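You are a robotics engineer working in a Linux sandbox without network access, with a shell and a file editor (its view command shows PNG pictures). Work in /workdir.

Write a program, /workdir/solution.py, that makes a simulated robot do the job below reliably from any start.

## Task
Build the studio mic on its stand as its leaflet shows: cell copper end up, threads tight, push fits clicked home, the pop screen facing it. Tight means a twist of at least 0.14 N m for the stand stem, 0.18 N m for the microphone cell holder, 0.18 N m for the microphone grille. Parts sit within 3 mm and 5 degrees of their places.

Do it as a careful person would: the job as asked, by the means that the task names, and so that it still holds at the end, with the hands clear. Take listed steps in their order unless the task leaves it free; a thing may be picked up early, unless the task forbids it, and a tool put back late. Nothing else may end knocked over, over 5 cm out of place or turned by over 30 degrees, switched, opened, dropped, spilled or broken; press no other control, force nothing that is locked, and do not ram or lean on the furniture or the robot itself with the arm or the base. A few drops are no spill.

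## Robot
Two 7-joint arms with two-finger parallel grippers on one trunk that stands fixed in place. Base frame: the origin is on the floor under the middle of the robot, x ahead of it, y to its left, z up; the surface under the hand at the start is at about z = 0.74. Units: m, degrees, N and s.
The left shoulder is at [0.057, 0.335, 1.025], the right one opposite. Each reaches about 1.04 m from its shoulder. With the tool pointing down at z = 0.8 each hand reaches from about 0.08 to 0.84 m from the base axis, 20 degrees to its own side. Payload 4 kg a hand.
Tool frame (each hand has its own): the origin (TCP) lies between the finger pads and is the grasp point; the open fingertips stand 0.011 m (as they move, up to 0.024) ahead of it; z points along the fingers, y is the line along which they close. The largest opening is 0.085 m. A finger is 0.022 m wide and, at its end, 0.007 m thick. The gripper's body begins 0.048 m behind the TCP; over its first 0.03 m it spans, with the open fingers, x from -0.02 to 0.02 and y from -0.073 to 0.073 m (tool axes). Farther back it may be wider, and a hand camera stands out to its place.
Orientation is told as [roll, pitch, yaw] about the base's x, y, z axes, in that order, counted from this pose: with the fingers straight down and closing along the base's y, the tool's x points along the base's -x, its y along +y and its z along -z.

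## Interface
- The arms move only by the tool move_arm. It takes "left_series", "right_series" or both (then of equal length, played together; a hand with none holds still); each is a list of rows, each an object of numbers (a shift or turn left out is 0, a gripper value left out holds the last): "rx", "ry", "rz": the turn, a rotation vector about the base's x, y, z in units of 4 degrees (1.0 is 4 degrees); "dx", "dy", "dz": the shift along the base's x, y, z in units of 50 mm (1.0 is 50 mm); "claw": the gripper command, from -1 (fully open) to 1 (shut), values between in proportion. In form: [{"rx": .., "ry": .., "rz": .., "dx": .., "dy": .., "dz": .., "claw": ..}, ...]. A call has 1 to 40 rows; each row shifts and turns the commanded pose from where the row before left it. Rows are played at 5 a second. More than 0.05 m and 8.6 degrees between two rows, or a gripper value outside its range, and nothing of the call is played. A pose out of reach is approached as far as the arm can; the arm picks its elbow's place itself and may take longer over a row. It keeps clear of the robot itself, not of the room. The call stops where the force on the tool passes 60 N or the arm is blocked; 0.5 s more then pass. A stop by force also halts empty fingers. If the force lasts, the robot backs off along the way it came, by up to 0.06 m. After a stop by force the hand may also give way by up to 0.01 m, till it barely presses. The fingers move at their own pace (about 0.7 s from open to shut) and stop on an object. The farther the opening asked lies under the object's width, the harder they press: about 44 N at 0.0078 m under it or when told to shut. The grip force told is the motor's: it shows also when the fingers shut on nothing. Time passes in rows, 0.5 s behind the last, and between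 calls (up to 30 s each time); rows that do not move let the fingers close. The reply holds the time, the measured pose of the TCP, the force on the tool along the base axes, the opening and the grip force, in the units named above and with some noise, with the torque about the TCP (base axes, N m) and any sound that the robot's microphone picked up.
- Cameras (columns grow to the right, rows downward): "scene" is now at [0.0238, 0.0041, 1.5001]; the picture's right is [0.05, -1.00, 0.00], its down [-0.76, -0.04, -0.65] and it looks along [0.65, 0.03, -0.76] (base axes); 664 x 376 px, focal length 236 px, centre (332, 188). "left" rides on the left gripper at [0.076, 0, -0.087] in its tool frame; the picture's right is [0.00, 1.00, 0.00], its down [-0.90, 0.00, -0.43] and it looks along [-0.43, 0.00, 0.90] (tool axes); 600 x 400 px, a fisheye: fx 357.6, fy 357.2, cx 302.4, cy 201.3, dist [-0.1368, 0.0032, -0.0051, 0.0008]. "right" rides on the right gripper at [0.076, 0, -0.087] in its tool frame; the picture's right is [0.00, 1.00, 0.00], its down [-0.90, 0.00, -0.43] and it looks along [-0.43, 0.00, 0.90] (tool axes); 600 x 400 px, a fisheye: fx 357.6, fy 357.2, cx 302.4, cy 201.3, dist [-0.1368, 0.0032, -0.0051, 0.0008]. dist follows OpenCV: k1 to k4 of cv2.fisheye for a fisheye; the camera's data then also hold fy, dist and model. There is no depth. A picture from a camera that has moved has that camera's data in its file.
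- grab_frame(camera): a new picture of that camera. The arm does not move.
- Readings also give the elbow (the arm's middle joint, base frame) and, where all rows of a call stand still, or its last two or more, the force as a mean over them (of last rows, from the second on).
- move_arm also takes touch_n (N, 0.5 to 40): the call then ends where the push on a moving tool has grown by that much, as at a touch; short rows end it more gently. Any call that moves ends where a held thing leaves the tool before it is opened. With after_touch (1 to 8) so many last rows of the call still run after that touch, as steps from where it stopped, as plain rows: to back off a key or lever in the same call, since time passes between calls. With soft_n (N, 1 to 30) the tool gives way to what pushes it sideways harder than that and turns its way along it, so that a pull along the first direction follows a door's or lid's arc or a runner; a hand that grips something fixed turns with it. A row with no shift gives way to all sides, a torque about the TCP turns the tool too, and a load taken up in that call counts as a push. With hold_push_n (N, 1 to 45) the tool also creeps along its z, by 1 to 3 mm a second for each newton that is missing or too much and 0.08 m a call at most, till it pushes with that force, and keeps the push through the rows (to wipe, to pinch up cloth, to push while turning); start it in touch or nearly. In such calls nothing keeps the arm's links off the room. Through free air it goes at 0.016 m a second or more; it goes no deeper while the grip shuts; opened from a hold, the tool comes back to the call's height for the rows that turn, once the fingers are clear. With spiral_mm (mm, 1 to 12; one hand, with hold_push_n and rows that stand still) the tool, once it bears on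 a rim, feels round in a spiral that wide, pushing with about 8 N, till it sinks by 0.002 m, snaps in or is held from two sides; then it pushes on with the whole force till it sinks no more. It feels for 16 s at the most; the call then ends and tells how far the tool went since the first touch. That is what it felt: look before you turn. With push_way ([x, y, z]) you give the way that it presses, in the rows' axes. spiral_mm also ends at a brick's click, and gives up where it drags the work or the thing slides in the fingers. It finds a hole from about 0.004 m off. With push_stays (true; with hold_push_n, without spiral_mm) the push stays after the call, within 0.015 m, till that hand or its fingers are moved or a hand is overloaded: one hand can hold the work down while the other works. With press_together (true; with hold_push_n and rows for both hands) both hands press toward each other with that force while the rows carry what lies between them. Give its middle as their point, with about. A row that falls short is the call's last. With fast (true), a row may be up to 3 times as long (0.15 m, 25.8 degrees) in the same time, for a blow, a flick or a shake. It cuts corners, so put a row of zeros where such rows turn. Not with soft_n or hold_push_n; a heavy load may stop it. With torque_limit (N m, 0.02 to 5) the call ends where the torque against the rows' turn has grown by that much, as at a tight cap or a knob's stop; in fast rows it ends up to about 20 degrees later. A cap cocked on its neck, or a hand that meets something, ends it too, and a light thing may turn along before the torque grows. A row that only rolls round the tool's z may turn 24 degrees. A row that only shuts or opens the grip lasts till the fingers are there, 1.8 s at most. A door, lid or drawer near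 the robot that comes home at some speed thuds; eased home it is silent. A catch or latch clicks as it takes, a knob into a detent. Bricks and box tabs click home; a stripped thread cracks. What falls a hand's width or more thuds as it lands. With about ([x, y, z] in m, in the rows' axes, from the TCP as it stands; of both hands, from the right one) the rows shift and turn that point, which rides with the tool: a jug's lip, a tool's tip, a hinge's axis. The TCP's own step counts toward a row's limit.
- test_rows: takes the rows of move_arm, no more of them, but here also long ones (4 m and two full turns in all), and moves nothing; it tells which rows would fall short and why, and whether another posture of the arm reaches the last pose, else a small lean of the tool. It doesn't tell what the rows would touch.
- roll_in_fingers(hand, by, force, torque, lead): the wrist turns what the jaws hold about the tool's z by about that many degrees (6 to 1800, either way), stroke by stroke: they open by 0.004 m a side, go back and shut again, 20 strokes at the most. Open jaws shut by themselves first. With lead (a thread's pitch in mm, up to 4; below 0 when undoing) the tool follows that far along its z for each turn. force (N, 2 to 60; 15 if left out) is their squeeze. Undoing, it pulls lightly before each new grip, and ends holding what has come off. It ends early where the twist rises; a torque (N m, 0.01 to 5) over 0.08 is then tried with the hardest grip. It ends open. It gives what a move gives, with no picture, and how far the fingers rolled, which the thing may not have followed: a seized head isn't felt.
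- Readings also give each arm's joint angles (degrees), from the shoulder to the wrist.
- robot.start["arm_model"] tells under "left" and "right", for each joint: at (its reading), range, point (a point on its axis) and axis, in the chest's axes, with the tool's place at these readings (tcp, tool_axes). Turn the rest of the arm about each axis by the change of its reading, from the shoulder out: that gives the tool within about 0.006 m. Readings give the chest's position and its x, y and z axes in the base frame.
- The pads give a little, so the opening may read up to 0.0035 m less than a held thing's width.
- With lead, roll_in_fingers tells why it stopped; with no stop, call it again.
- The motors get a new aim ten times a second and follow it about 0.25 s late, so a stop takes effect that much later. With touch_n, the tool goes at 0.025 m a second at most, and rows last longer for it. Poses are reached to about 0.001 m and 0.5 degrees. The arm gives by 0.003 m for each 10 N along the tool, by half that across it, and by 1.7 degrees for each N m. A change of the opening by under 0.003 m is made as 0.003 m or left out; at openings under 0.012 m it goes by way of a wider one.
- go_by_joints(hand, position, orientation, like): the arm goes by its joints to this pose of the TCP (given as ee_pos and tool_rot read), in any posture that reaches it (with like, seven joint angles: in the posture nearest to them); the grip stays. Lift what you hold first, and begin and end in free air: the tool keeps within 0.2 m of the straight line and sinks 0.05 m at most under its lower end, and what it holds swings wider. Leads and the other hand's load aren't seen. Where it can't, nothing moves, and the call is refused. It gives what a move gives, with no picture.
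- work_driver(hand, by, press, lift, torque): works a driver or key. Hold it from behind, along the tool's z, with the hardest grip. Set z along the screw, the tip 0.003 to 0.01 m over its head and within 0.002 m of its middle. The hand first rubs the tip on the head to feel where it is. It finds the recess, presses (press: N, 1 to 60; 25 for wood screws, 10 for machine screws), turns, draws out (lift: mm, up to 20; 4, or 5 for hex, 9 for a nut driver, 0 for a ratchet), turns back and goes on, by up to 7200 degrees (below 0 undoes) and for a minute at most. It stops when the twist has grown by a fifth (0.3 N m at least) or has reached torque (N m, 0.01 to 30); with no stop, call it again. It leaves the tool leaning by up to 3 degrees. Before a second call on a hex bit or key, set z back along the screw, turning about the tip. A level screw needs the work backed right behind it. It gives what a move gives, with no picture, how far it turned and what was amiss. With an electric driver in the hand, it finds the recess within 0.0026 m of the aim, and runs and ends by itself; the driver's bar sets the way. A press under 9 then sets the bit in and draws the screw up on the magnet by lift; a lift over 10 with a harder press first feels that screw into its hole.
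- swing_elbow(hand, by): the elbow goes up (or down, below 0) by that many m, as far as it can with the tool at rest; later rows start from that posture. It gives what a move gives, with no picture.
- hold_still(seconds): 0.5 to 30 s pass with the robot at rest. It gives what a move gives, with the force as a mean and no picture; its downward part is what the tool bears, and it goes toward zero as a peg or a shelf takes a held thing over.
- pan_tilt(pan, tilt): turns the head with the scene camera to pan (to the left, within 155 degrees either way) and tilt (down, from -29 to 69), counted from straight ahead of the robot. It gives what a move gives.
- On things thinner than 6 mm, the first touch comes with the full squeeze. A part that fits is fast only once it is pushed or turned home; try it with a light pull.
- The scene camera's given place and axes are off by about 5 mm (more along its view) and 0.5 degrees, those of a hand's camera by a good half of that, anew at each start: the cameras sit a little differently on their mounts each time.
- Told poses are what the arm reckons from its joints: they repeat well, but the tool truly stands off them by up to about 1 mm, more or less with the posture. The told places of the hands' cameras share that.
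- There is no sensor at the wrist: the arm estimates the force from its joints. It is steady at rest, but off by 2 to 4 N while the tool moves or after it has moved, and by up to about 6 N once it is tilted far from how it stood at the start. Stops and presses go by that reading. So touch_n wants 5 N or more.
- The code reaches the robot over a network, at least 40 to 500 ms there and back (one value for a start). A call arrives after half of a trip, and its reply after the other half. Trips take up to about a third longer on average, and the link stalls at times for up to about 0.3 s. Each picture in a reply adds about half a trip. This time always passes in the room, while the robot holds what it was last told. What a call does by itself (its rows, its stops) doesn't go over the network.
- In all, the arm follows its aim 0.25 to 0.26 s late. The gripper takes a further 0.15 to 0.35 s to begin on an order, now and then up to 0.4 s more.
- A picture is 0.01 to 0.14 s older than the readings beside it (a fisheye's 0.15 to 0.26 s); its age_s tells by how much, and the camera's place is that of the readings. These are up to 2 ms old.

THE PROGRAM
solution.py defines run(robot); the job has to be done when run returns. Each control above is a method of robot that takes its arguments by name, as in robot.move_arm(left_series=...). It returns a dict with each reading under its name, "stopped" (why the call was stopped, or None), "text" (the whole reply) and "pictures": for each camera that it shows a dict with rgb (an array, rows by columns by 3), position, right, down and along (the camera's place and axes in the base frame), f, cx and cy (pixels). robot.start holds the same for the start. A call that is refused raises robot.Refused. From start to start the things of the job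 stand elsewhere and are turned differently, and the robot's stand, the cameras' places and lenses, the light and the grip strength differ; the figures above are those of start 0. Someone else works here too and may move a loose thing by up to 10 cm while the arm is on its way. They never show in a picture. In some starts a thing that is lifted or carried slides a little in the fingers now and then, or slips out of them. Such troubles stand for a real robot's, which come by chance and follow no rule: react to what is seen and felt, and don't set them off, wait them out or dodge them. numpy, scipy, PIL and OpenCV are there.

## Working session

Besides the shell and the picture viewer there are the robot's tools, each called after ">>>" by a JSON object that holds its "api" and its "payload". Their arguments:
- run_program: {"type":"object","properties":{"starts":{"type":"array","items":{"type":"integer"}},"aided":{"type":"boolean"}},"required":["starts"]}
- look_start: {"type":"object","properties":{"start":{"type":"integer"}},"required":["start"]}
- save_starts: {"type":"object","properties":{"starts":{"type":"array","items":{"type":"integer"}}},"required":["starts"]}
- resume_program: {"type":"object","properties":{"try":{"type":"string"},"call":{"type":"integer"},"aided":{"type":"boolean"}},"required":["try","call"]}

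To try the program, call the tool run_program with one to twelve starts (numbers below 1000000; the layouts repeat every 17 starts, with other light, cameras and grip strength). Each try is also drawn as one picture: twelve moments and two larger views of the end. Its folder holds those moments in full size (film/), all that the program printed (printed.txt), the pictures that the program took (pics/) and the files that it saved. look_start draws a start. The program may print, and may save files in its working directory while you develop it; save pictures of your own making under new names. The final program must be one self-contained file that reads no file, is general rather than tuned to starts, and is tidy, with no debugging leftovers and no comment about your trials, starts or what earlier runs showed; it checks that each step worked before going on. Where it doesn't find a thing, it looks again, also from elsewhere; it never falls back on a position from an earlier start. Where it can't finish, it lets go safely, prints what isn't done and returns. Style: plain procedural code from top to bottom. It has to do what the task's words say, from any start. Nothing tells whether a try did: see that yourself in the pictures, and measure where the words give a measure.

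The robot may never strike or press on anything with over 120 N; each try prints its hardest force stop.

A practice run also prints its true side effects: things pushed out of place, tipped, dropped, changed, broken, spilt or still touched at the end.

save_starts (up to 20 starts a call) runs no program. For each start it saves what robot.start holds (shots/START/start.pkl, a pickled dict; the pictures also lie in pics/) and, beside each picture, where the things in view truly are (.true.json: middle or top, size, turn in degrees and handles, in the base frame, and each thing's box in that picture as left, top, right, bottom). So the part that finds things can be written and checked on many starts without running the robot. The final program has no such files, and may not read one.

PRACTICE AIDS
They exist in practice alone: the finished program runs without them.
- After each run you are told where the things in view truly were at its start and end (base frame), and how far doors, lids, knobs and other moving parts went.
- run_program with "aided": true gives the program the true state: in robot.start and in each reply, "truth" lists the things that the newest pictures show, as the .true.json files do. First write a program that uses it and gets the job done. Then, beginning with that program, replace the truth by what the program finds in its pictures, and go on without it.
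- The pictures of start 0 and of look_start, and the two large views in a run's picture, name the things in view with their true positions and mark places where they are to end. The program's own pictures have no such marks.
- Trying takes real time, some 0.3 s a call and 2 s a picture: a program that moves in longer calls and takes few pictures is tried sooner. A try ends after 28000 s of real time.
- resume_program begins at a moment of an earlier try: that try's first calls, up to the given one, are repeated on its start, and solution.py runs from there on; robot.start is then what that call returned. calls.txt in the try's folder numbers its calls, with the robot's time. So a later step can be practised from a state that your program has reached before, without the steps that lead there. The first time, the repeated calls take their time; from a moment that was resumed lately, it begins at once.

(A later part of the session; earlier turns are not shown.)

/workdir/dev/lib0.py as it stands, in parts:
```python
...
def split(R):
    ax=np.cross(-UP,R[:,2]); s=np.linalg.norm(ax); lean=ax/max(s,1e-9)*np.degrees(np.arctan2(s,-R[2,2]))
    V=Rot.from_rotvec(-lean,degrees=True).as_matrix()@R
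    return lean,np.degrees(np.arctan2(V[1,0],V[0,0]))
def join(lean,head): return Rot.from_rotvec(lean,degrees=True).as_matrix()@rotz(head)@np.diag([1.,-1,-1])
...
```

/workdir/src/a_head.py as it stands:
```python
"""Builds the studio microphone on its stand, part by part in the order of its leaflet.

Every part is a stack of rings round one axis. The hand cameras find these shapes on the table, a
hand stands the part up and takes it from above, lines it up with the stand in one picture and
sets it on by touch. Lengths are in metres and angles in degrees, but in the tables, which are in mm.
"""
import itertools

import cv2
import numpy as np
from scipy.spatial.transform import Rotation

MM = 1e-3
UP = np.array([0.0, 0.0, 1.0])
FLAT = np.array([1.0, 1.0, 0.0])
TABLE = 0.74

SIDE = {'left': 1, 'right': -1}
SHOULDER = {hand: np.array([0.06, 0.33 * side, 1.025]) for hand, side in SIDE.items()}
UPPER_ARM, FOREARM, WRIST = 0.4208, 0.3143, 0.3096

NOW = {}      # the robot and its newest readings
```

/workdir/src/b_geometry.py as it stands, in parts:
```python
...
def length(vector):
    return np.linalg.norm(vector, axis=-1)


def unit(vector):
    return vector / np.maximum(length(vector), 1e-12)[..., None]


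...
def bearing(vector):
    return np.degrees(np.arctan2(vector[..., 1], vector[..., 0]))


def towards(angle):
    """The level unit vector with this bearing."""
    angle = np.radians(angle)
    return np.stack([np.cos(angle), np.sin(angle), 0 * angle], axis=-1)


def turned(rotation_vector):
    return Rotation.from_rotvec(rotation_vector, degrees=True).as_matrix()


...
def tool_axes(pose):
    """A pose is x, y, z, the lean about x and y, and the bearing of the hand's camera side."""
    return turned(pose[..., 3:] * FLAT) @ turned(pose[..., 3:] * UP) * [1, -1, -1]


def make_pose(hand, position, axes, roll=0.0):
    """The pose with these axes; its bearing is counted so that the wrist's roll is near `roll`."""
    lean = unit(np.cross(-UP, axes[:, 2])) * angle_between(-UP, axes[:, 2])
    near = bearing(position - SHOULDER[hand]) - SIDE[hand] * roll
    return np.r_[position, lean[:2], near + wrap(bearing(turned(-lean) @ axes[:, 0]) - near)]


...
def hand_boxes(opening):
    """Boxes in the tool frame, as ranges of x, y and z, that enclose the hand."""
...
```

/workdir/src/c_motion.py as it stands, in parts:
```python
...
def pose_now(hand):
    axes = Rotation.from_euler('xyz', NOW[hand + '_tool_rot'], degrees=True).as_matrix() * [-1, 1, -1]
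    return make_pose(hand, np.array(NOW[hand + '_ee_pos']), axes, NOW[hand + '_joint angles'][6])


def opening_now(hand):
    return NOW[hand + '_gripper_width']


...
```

View /workdir/v/a.png

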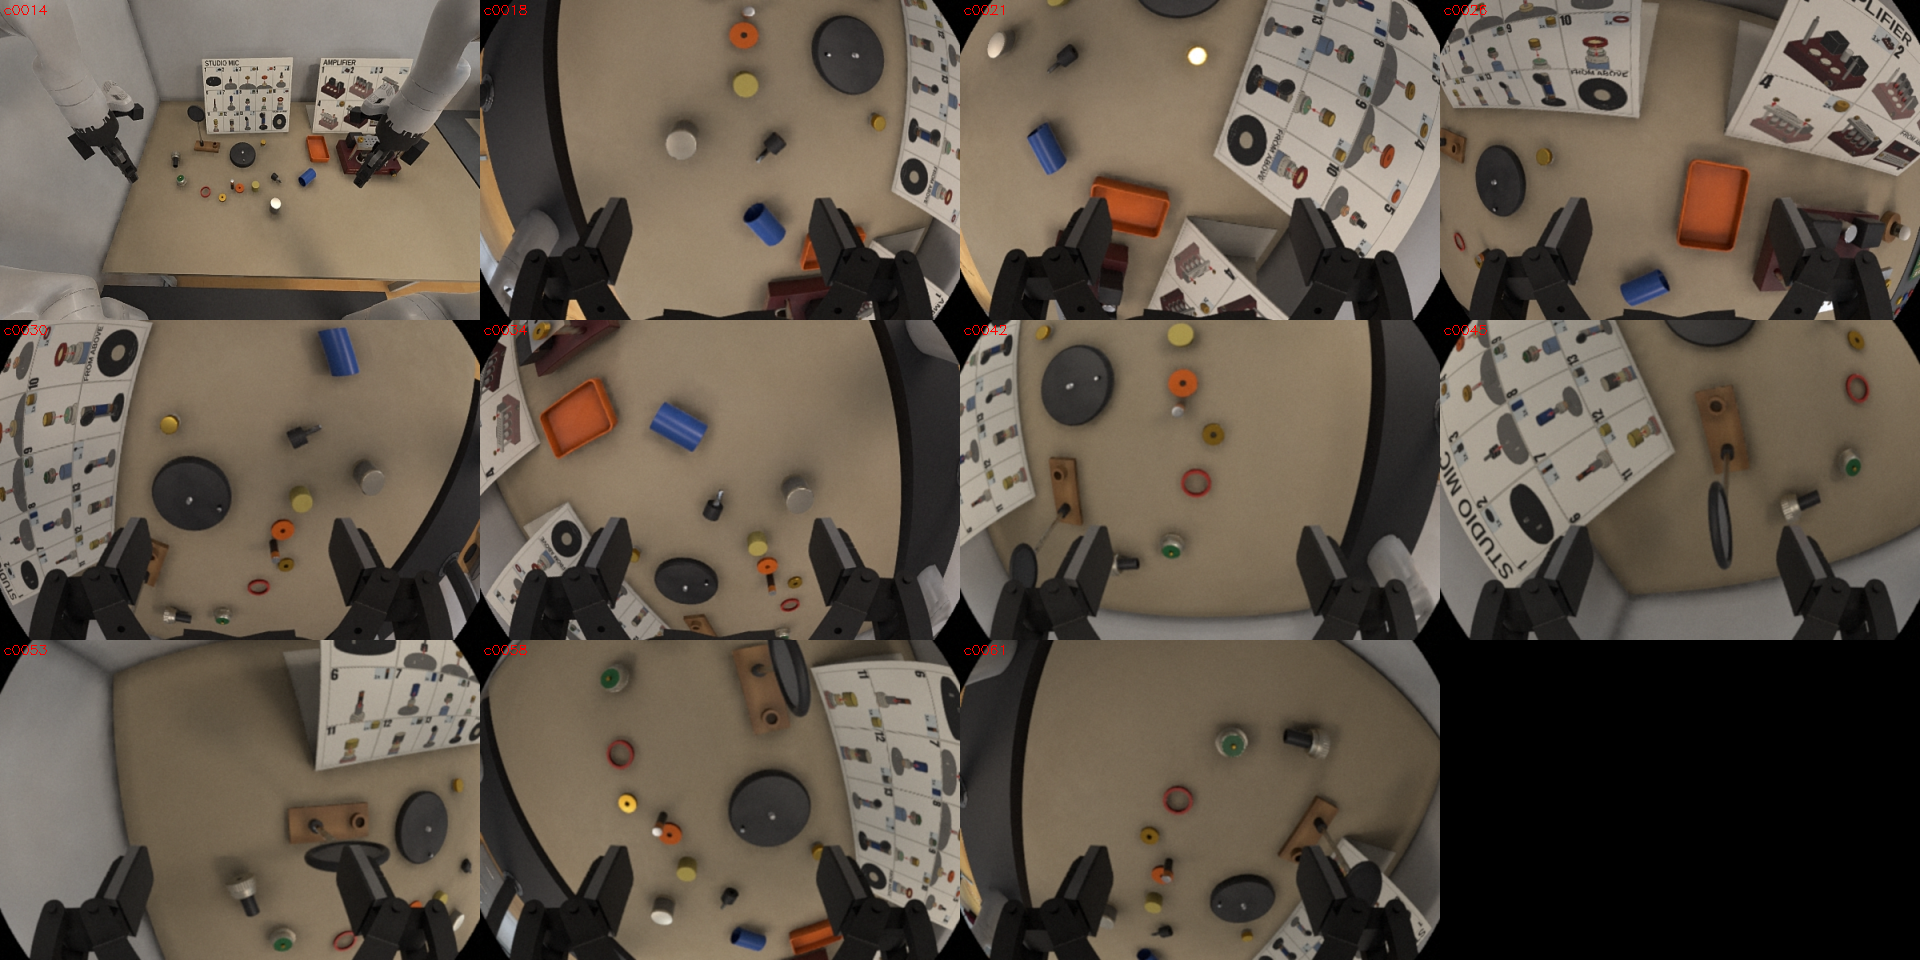

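View /workdir/v/geo.png

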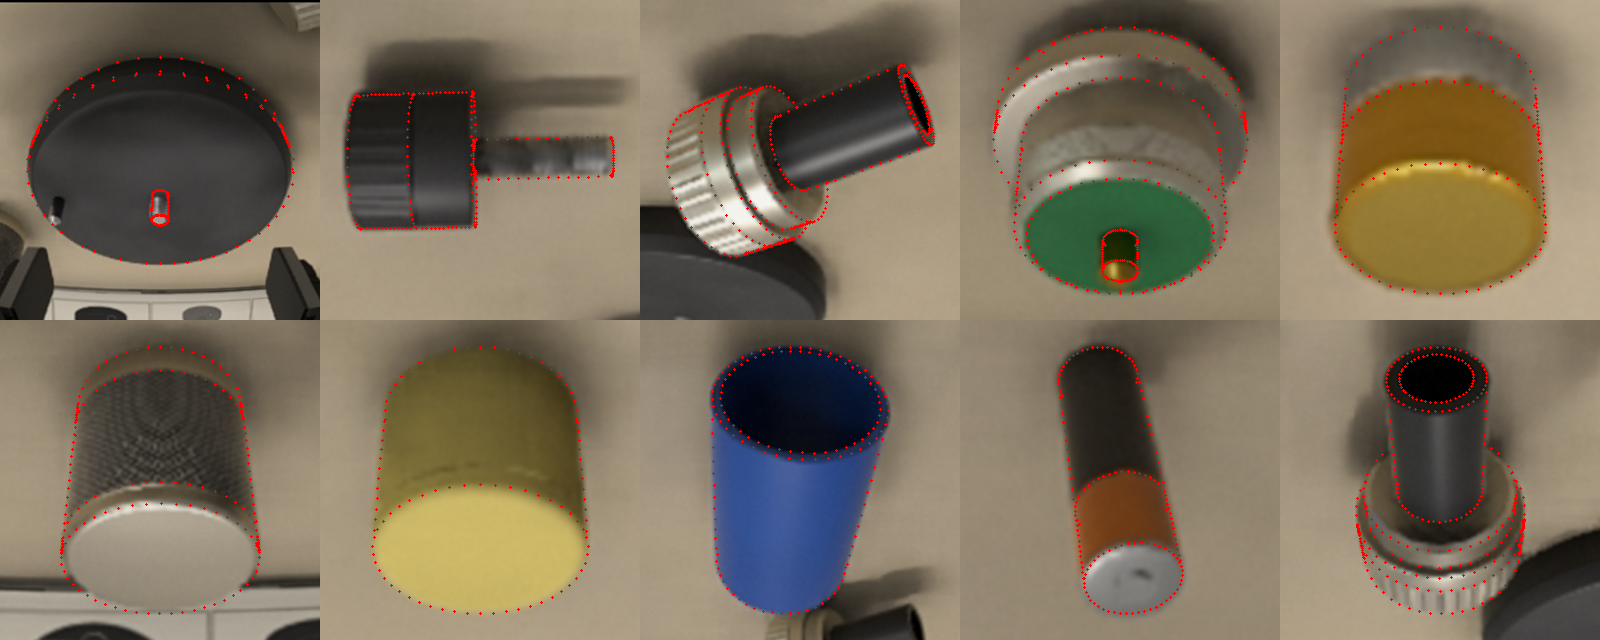

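```bash
cd /workdir; cat >> src/a_head.py <<'EOF'
THINGS = {}   # name: where its foot is, the way its axis points, and its rings
MOUNT = {}    # camera: how far it sits off its given place (mm) and axes (degrees)

# Rings from the foot up: from, to, radius, bore (below 0: open at the bottom only), colour.
RINGS = {
    'base': ((0, 14.5, 62, 0, 'dark'), (14.5, 18, 58, 0, 'dark'), (18, 28, 3.7, 0, 'metal')),
    'pin': ((0, 13, 2.6, 0, 'metal'),),
    'stem': ((0, 22, 13, -4, 'dark'), (22, 48, 3.7, 0, 'metal')),
    'spacer': ((0, 8, 15, 4.5, 'gold'),),
    'damper': ((0, 8, 19, 4.5, 'orange'),),
    'holder': ((0, 18, 21, -3.5, 'metal'), (18, 24, 18.3, 0, 'metal'), (24, 60, 10.3, 7.5, 'dark')),
    'cell': ((0, 33, 7, 0, 'dark'), (33, 48.5, 7, 0, 'copper')),
    'sleeve': ((0, 66, 21, 18.6, 'blue'),),
    'preamp': ((0, 5.5, 18, 0, 'metal'), (5.5, 11.5, 21, 0, 'metal'), (11.5, 29, 16.4, 0, 'metal'),
               (29, 30.5, 14, 0, 'green'), (30.5, 37, 2.6, 0, 'gold')),
    'capsule': ((0, 9, 12.2, -2.8, 'metal'), (9, 22, 12.4, 0, 'gold')),
    'ring': ((0, 8, 21.5, 17, 'red'),),
    'liner': ((0, 29, 16, -13, 'yellow'),),
    'grille': ((0, 9, 21, -16.5, 'metal'), (9, 47, 21, 0, 'metal')),
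    'screen': ((0, 20, 9, 0, 'dark'), (20, 130, 2.5, 0, 'metal')),
    'disc': ((-3.5, 3.5, 38, 0, 'dark'),),
}
EOF
cat > src/d_vision.py <<'EOF'


# ---------------------------------------------------------------- cameras

def camera_frame(view):
    """Where the camera truly is, and its axes."""
    mount = MOUNT[view['camera']]
    return view['position'] + view['axes'] @ mount[:3] * MM, view['axes'] @ turned(mount[3:])


def project(view, points):
    eye, axes = camera_frame(view)
    seen = (points - eye) @ axes
    angle = np.minimum(np.arctan2(length(seen[..., :2]), seen[..., 2]), 1.35)
    if view['distortion'] is None:
        radius = np.tan(angle)
    else:
        radius = angle * np.polyval([*view['distortion'][::-1], 1], angle ** 2)
    return unit(seen[..., :2]) * radius[..., None] * view['focal'] + view['centre']


def pixel_index(view, pixels):
    """Rows and columns; what lies outside of the picture falls on its rim, which is never open."""
    rows, columns = view['open'].shape
    whole = (pixels + 0.5).astype(int)
    return np.clip(whole[..., 1], 0, rows - 1), np.clip(whole[..., 0], 0, columns - 1)


def in_view(view, points):
    return view['open'][pixel_index(view, project(view, points))]


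def grid(*ranges):
    return np.stack(np.meshgrid(*ranges, indexing='ij'), axis=-1)


def box_points(box, spacing):
    return grid(*[np.linspace(a, b, int(abs(b - a) / spacing) + 2) for a, b in box]).reshape(-1, 3)


def open_pixels(view, shape):
    """The part of a picture that neither the lens's rim nor the camera's own hand hides."""
    mask = np.zeros(shape, np.uint8)
    mask[3:-3, 3:-3] = 1
    hand = view['camera']
    if hand in SIDE:
        mask[length(grid(*map(np.arange, shape)) - view['centre'][::-1]) > 0.93 * view['focal'][0]] = 0
        pose = pose_now(hand)
        for box in hand_boxes(opening_now(hand))[:9]:
            pixels = project(view, pose[:3] + box_points(box, 10 * MM) @ tool_axes(pose).T)
            hull = cv2.convexHull(pixels.astype(np.int32))
            cv2.fillConvexPoly(mask, hull, 0)
            cv2.polylines(mask, [hull], True, 0, 5)
    return mask > 0


def make_view(camera, picture):
    """A picture with its camera's data and its colours as multiples of the table's."""
    axes = Rotation.from_matrix(np.array([picture[key] for key in ('right', 'down', 'along')]).T)
    view = {'camera': camera, 'position': np.array(picture['position']), 'axes': axes.as_matrix(),
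            'focal': np.array([picture['f'], picture.get('fy', picture['f'])]),
            'centre': np.array([picture['cx'], picture['cy']]), 'distortion': picture.get('dist')}
    rgb = cv2.GaussianBlur(picture['rgb'].astype(np.float32), (0, 0), 0.7) + 8
    view['open'] = open_pixels(view, rgb.shape[:2])
    table = box_points([(0.25, 0.78), (-0.33, 0.43), (TABLE, TABLE)], 10 * MM)
    table = table[in_view(view, table)]
    sample = rgb[pixel_index(view, project(view, table))] if len(table) > 200 else rgb[view['open']]
    view['rgb'] = rgb / np.median(sample, axis=0)
    return view


# ---------------------------------------------------------------- the shapes of things

def make_thing(name, foot, axis=UP):
    return {'rings': RINGS[name], 'foot': np.array(foot, float), 'axis': np.array(axis, float)}


def thing_axes(thing):
    axis = thing['axis']
    across = unit(np.cross([0, 1, 0] if abs(axis[2]) > 0.7 else UP, axis))
    return np.array([across, np.cross(axis, across), axis]).T


def hidden_by(thing, eye, points, slack=0.3):
    """Which points the thing hides from the eye; slack (mm) shrinks it."""
    axes = thing_axes(thing) / MM
    start, ray = (points - thing['foot']) @ axes, (eye - points) @ axes + 1e-9
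    speed = length(ray[:, :2]) ** 2
    nearest = -(start[:, :2] * ray[:, :2]).sum(1) / speed
    miss = length(start[:, :2]) ** 2 - nearest ** 2 * speed
    hidden = np.zeros(len(points), bool)
    for low, high, radius, bore, _ in thing['rings']:
        outer, inner = (np.sqrt(np.maximum(r ** 2 - miss, 0) / speed)
                        for r in (radius - slack, bore + slack if bore > 0 else 0))
        faces = (np.array([[low + slack / 2], [high - slack / 2]]) - start[:, 2]) / ray[:, 2]
        enter = np.maximum(np.maximum(faces.min(0), nearest - outer), 0)
        leave = np.minimum(np.minimum(faces.max(0), nearest + outer), 1)
        hidden |= (enter < leave) & ((enter < nearest - inner) | (leave > nearest + inner))
    return hidden


def outline(thing, view):
    """Points on the edges that the thing shows, their pixels, and the way across each edge there."""
    axes, eye = thing_axes(thing), camera_frame(view)[0]
    local_eye = (eye - thing['foot']) @ axes / MM
    points, tangents = [], []
    for low, high, radius, bore, _ in thing['rings']:
        for height, r in ((low, radius), (high, radius), (low, abs(bore)), (high, bore)):
            if r > 0:
                angles = np.linspace(0, 360, int(min(2 * r + 6, 72)), endpoint=False)
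                points.append(towards(angles) * r + UP * height)
                tangents.append(towards(angles + 90))
        if length(local_eye[:2]) > radius:
            heights = np.arange(low + 1.5, high - 1, 2.5)[:, None]
            for sign in (1, -1):
                angle = bearing(local_eye) + sign * np.degrees(np.arccos(radius / length(local_eye[:2])))
                points.append(towards(angle) * radius + UP * heights)
                tangents.append(UP + 0 * heights)
    points, tangents = thing['foot'] + np.vstack(points) @ axes.T * MM, np.vstack(tangents) @ axes.T
    shown = ~hidden_by(thing, eye, points) & (length(np.cross(tangents, unit(eye - points))) > 0.25)
    points, tangents = points[shown], tangents[shown]
    pixels = project(view, points)
    return points, pixels, unit(project(view, points + tangents * 1e-4) - pixels)[:, ::-1] * [1, -1]


def skin(thing, view):
    """Points on the faces that the thing shows, their colours, and the area that each stands for."""
    axes, eye = thing_axes(thing), camera_frame(view)[0]
    around = towards(np.arange(0, 360, 30))
    points, normals, colours = [], [], []
    for low, high, radius, bore, colour in thing['rings']:
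        for share in (0.27, 0.73):
            points.append(around * radius + UP * (low + share * (high - low)))
            normals.append(around * 2 * radius * (high - low))
            for height, sign, inner in ((low, -1, abs(bore)), (high, 1, max(bore, 0))):
                r = inner + share * (radius - inner)
                points.append(around * r + UP * height)
                normals.append(0 * around + UP * sign * 2 * r * (radius - inner))
        colours += [colour] * 6 * len(around)
    points = thing['foot'] + np.vstack(points) @ axes.T * MM
    areas = (np.vstack(normals) @ axes.T * unit(eye - points)).sum(1)
    shown = (areas > 0) & ~hidden_by(thing, eye, points)
    return points[shown], np.array(colours)[shown], areas[shown]


# ---------------------------------------------------------------- fitting shapes to edges

def nearest_edges(view, pixels, normals, reach):
    """How far along each normal the picture has an edge, and how clear it is (0 to 1)."""
    steps = np.arange(-reach - 1, reach + 1.01, 0.5)
    line = (pixels[:, None] + normals[:, None] * steps[:, None]).astype(np.float32)
    profile = cv2.remap(view['rgb'], line, None, cv2.INTER_CUBIC, borderMode=cv2.BORDER_REPLICATE)
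    slope = length(profile[:, 2:] - profile[:, :-2])
    peaks = slope[:, 1:-1] * (slope[:, 1:-1] >= slope[:, 2:]) * (slope[:, 1:-1] > slope[:, :-2])
    peaks /= np.sqrt(length(profile[:, 2:-2]))
    best = (np.minimum(peaks, 0.08 + 0.3 * peaks) * np.exp(-(steps[2:-2] / reach) ** 2)).argmax(1)
    each = np.arange(len(best))
    before, at, after = (slope[each, best + k] for k in range(3))
    between = 0.25 * (before - after) / np.minimum(before - 2 * at + after, -1e-6)
    return steps[best + 2] + np.clip(between, -0.5, 0.5), np.clip(peaks[each, best] / 0.08 - 0.3, 0, 1)


def edge_equations(thing, view, reach, others):
    """Linear equations in the thing's and the camera's shift (mm) and turn (degrees)."""
    points, pixels, normals = outline(thing, view)
    eye, axes = camera_frame(view)
    shown = view['open'][pixel_index(view, pixels)]
    for other in others:
        shown &= ~hidden_by(other, eye, points, -0.7)
    if shown.sum() < 6:
        return np.zeros((0, 12)), np.zeros(0), np.zeros(0)
    points, pixels, normals = points[shown], pixels[shown], normals[shown]
    slopes = ((project(view, points[:, None] + np.eye(3) * 1e-5) - pixels[:, None]) * normals[:, None]).sum(2)
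    shift, turn = slopes * 100, np.radians(slopes * 1e5)
    rows = np.c_[shift, np.cross(points - thing['foot'], turn), -shift @ axes, np.cross(eye - points, turn) @ axes]
    return (rows, *nearest_edges(view, pixels, normals, reach))


def fit(things, views, play, reaches=(5, 3, 2, 1.5), calibrate=False, others=()):
    """Moves the things till their outlines lie on the edges in the views.

    play tells how far they may be off: along x, y, z in mm and about them in degrees. With
    calibrate, the cameras' mounts are fitted as well. others may hide the things.
    """
    cameras = list(MOUNT)
    slack = np.r_[np.tile(play, len(things)), np.tile(np.repeat([3, 0.3], 3), len(cameras))]
    moved = np.r_[np.zeros(6 * len(things)), *MOUNT.values()]
    free = slice(None if calibrate else 6 * len(things))
    for reach in reaches:
        blocks = []
        for (number, thing), view in itertools.product(enumerate(things), views):
            rows, offsets, clearness = edge_equations(thing, view, reach, others)
            block = np.zeros((len(rows), len(things) + len(cameras), 6))
            block[:, number], block[:, len(things) + cameras.index(view['camera'])] = rows[:, :6], rows[:, 6:]
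            blocks.append((block.reshape(len(rows), len(moved))[:, free], offsets, clearness))
        rows, offsets, clearness = map(np.concatenate, zip(*blocks))
        step = np.zeros(len(moved))
        for scale in (1, 0.5, 0.3, 0.3):
            weighted = rows.T * clearness / (1 + ((offsets - rows @ step[free]) / (scale * reach)) ** 2)
            step[free] = np.linalg.solve(weighted @ rows + np.diag(slack[free] ** -2.0),
                                         weighted @ offsets - (moved / slack ** 2)[free])
        moved += step
        for thing, change in zip(things, step.reshape(-1, 6)):
            thing.update(foot=thing['foot'] + change[:3] * MM, axis=turned(change[3:]) @ thing['axis'])
        MOUNT.update(zip(cameras, moved.reshape(-1, 6)[len(things):].copy()))
EOF
cat > dev/data.py <<'EOF'
import sys,pickle,glob,types,os,cv2,numpy as np
np.set_printoptions(precision=2,suppress=True,linewidth=200)
def load_src():
    m=types.ModuleType('s')
    for f in sorted(glob.glob('/workdir/src/*.py')): exec(compile(open(f).read(),f,'exec'),m.__dict__)
    return m
s=load_src()
SHORT={'preamplifier':'preamp'}
def records(d):
    f=open(d+'/all.pkl','rb')
    while True:
        try: yield pickle.load(f)
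        except EOFError: return
def tthing(n,t):
    c=np.array(t['centre']); L=t['size'][2]
    if t['tilt']<45: return s.make_thing(n,np.r_[c[:2],t['foot_top_z'][0]])
    if t['tilt']>135: return s.make_thing(n,np.r_[c[:2],t['foot_top_z'][1]],-s.UP)
    a=s.towards(t['yaw']+(90 if n=='sleeve' else 0)); return s.make_thing(n,c-a*L/2,a)
def tthings(T):
    o={n:tthing(n,t) for n,t in T.items() if n in s.RINGS}
    if 'base' in o: o['pin']=s.make_thing('pin',o['base']['foot']+s.towards(T['base']['yaw']-90)*.046+[0,0,.018])
    if 'screen' in o: o['disc']=s.make_thing('disc',o['screen']['foot']+[0,0,.168],s.towards(T['screen']['yaw']+90))
    return o
def addtruth(T,r):
    for x in r.get('truth') or []: n=x['name'].split()[-1]; T[SHORT.get(n,n)]=x
def frames(d,upto=10**9):
    """(number, camera, picture, readings, truth)"""
    now={}; T={}
    if os.path.exists(d+'/start.pkl'):
        r=pickle.load(open(d+'/start.pkl','rb')); now.update(r); addtruth(T,r)
        for c,p in r['pictures'].items():
            if c!='scene': yield 0,c,p,dict(now),dict(T)
    for n,name,kw,r,pics in records(d):
        if n>upto: return
        now.update(r); addtruth(T,r)
        for c,p in pics.items():
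            p=dict(p,rgb=cv2.imread(d+'/c%04d.png'%n)[:,:,::-1].copy()); yield n,c,p,dict(now),dict(T)
def reset():
    s.THINGS.clear(); s.MOUNT.update({c:np.zeros(6) for c in('left','right','scene')})
def view(f):
    s.NOW.update(f[3]); v=s.make_view(f[1],f[2]); v['raw']=f[2]['rgb']; v['n']=f[0]; return v
def draw(v,things,mask=True):
    im=v['raw'][:,:,::-1].copy()
    if mask: im[~v['open']]=im[~v['open']]//2+np.array([60,0,0],np.uint8)
    for t in things:
        for p in s.outline(t,v)[1]:
            if 0<=p[0]<im.shape[1]-1 and 0<=p[1]<im.shape[0]-1: im[int(p[1]+.5),int(p[0]+.5)]=(0,255,0)
    return im
def zoom(v,things,size=320,pad=.62):
    uv=np.vstack([s.outline(t,v)[1] for t in things]); c=(uv.min(0)+uv.max(0))/2; k=size/2/((uv.max(0)-uv.min(0)).max()*pad)
    im=cv2.warpAffine(v['raw'][:,:,::-1].copy(),np.array([[k,0,size/2-k*c[0]],[0,k,size/2-k*c[1]]]),(size,size),flags=cv2.INTER_CUBIC)
    for t in things:
        P,uv,_=s.outline(t,v); ok=v['open'][s.pixel_index(v,uv)]
        for o in things:
            if o is not t: ok&=~s.hidden_by(o,s.camera_frame(v)[0],P,-.7)
        for p in (uv[ok]-c)*k+size/2: cv2.circle(im,tuple(np.round(p).astype(int)),1,(0,255,0),-1)
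    return im
def sheet(L,cols,name='v/a.png',sc=1):
    L=[cv2.resize(i,(int(L[0].shape[1]*sc),int(L[0].shape[0]*sc)),interpolation=cv2.INTER_AREA) for i in L]
    while len(L)%cols: L.append(L[0]*0)
    cv2.imwrite(name,np.vstack([np.hstack(L[i:i+cols]) for i in range(0,len(L),cols)]))
SURVEYS=sorted(glob.glob('/workdir/runs/03[34]_*'))
EOF
cat > dev/t1.py <<'EOF'
from data import *
import time
C={}
for d in SURVEYS:
    reset(); F=list(frames(d)); V=[view(f) for f in F]; T=tthings(F[-1][4]); T0=tthings(F[-1][4])
    names=[n for n in T if n not in('pin','screen','disc')]
    t=time.time()
    s.fit([T[n] for n in names],V,[5,5,.2,.02,.02,5],(10,6,4,3,2,1.5),True)
    E=np.array([(T[n]['foot']-T0[n]['foot'])*1e3 for n in names])
    print(d[-7:],'%.1fs'%(time.time()-t),s.MOUNT['left'],s.MOUNT['right'],E.mean(0),E.std(0))
    V=[view(f) for f in F]
    for v in V:
        if v['camera']=='scene': continue
        for n in names+['disc']:
            P,c,a=s.skin(T[n],v); ok=s.in_view(v,P); L=np.log(v['rgb'][s.pixel_index(v,s.project(v,P))])
            for k in set(c): C.setdefault((n,k),[]).append(np.c_[L,a/a.sum()][ok&(c==k)])
        P=s.box_points([(.25,.36),(-.3,.4),(.74,.74)],.02); ok=s.in_view(v,P); L=np.log(v['rgb'][s.pixel_index(v,s.project(v,P))]); C.setdefault(('table','table'),[]).append(np.c_[L,ok][ok])
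pickle.dump(C,open('/tmp/C.pkl','wb'))
for k,L in C.items():
    L=np.vstack(L); L=L[np.random.choice(len(L),5000,p=L[:,3]/L[:,3].sum())]
    print('%-18s'%' '.join(k),*[np.percentile(x,[5,25,50,75,95]) for x in (L[:,0]-L[:,1],L[:,2]-L[:,1],L[:,1])])
sheet([draw(v,T.values()) for v in V if v['camera']!='scene'],3)
EOF
python dev/t1.py
```

```text
start34 1.2s [ 0.09 -1.79  1.5   0.17 -0.07 -0.09] [-2.04 -1.31 -2.95  0.04  0.01  0.25] [ 0.54 -0.14 -0.03] [0.2  0.37 0.13]
start35 1.2s [-0.09 -0.66 -0.47  0.07  0.25  0.01] [-1.59  0.75 -5.02 -0.01  0.1  -0.08] [-0.42 -1.51 -0.  ] [0.3  0.53 0.2 ]
start36 1.2s [ 0.06  0.45  0.46  0.43 -0.07  0.28] [-0.84  2.56  1.36 -0.09  0.1   0.17] [-0.91 -1.19  0.04] [0.73 0.69 0.11]
start37 1.2s [-0.41  0.74  2.79 -0.09  0.26  0.18] [-1.6   0.44  0.18 -0.02 -0.16  0.26] [ 0.91  0.05 -0.03] [0.56 0.33 0.12]
start38 1.2s [-3.97 -0.3   1.99  0.16 -0.01  0.34] [-0.32  1.64 -1.24 -0.07  0.09  0.24] [ 0.82 -1.   -0.02] [0.31 0.23 0.13]
start39 1.2s [-0.75 -0.15  1.61 -0.04 -0.06 -0.11] [ 1.25  3.49 -5.02 -0.14 -0.03 -0.11] [ 0.   -0.51 -0.01] [0.19 0.42 0.15]
start40 1.2s [-0.6   4.93  1.5   0.18 -0.01  0.04] [ 1.04  0.39 -1.   -0.3   0.05  0.05] [-0.07  0.5  -0.04] [0.31 0.32 0.13]
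start41 1.1s [-1.81  4.98  0.62 -0.05  0.32 -0.04] [ 2.55 -0.46 -3.88  0.13  0.01 -0.13] [ 0.8  -0.12 -0.03] [0.24 0.3  0.16]
start42 1.2s [ 1.45  0.91 -1.62 -0.48  0.12  0.14] [ 1.95  0.42 -5.37 -0.37  0.42 -0.06] [ 1.2  -1.05 -0.05] [0.54 0.49 0.13]
start45 1.2s [-1.2   0.74  4.96 -0.23 -0.07 -0.07] [-0.79  1.18 -2.82  0.18 -0.3  -0.09] [0.13 1.34 0.01] [0.3  0.36 0.14]
start48 1.3s [ 1.59 -0.94 -1.07 -0.37 -0.01 -0.01] [-1.37  1.71  2.16 -0.02 -0.25  0.02] [ 0.06  0.42 -0.03] [0.66 0.31 0.19]
start49 1.3s [ 3.64 -0.45  4.29  0.1   0.26  0.06] [ 2.18  0.95  0.44 -0.09 -0.06  0.18] [-0.91  0.99 -0.02] [2.21 1.37 0.15]
base metal         [-0.11 -0.1  -0.09 -0.08 -0.07] [0.14 0.16 0.17 0.18 0.19] [-0.49 -0.29 -0.11  0.09  0.33]
base dark          [-0.1  -0.09 -0.08 -0.07 -0.03] [0.07 0.16 0.17 0.18 0.19] [-1.15 -0.87 -0.71 -0.6  -0.44]
spacer gold        [-0.06  0.12  0.15  0.16  0.18] [-0.84 -0.78 -0.71 -0.51 -0.15] [-0.61 -0.41 -0.31 -0.05  0.52]
damper orange      [0.32 0.54 0.57 0.59 0.61] [-0.73 -0.64 -0.58 -0.52 -0.22] [-0.78 -0.35 -0.3  -0.25 -0.19]
cell copper        [-0.09 -0.07 -0.01  0.24  0.39] [-0.43 -0.18  0.08  0.14  0.17] [-0.73 -0.47 -0.19  0.01  0.5 ]
cell dark          [-0.03  0.    0.01  0.03  0.09] [-0.08 -0.04 -0.01  0.    0.09] [-1.52 -1.31 -1.03 -0.64 -0.11]
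ring red           [0.25 0.42 0.55 0.67 0.82] [-0.05  0.    0.03  0.06  0.09] [-1.14 -0.8  -0.63 -0.47 -0.28]
liner yellow       [-0.01 -0.    0.01  0.02  0.05] [-0.46 -0.4  -0.38 -0.36 -0.26] [-0.69 -0.35  0.16  0.22  0.28]
stem metal         [-0.09 -0.07 -0.05 -0.03 -0.  ] [0.02 0.06 0.09 0.13 0.16] [-0.85 -0.6  -0.46 -0.33 -0.14]
stem dark          [-0.09 -0.08 -0.06 -0.02  0.01] [-0.01  0.06  0.13  0.16  0.18] [-1.53 -1.15 -0.93 -0.74 -0.52]
holder metal       [-0.07 -0.05 -0.03  0.    0.04] [-0.07 -0.02  0.05  0.08  0.11] [-0.77 -0.38 -0.19  0.08  0.42]
holder dark        [-0.1  -0.08 -0.07 -0.04 -0.01] [0.05 0.1  0.15 0.17 0.19] [-1.36 -1.16 -1.   -0.77 -0.48]
sleeve blue        [-0.55 -0.49 -0.4  -0.26 -0.07] [0.23 0.55 0.67 0.73 0.76] [-1.04 -0.74 -0.58 -0.45 -0.17]
preamp gold        [-0.62 -0.26 -0.12 -0.04  0.05] [-0.71 -0.56 -0.48 -0.42 -0.3 ] [-0.84 -0.61 -0.4  -0.23  0.05]
preamp green       [-0.83 -0.72 -0.58 -0.41 -0.22] [-0.39 -0.3  -0.24 -0.16 -0.04] [-0.55 -0.42 -0.35 -0.24 -0.09]
preamp metal       [-0.06 -0.03 -0.01  0.    0.02] [-0.05 -0.02  0.01  0.03  0.08] [-0.56 -0.41 -0.31 -0.18  0.04]
capsule gold       [-0.1   0.08  0.1   0.14  0.22] [-0.95 -0.68 -0.6  -0.41  0.13] [-0.67 -0.48 -0.27 -0.03  0.62]
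capsule metal      [-0.03 -0.    0.02  0.05  0.08] [-0.2  -0.09 -0.03  0.01  0.06] [-0.64 -0.5  -0.39 -0.27 -0.13]
grille metal       [-0.11 -0.05 -0.04 -0.01  0.02] [-0.03  0.03  0.07  0.09  0.14] [-0.85 -0.6  -0.01  0.3   0.62]
disc dark          [-0.1  -0.09 -0.07 -0.06 -0.01] [0.04 0.13 0.15 0.17 0.19] [-1.48 -1.29 -1.04 -0.69 -0.4 ]
table table        [-0.02 -0.01 -0.   -0.    0.01] [-0.01 -0.01 -0.    0.01  0.01] [-0.14 -0.03  0.01  0.06  0.11]
```

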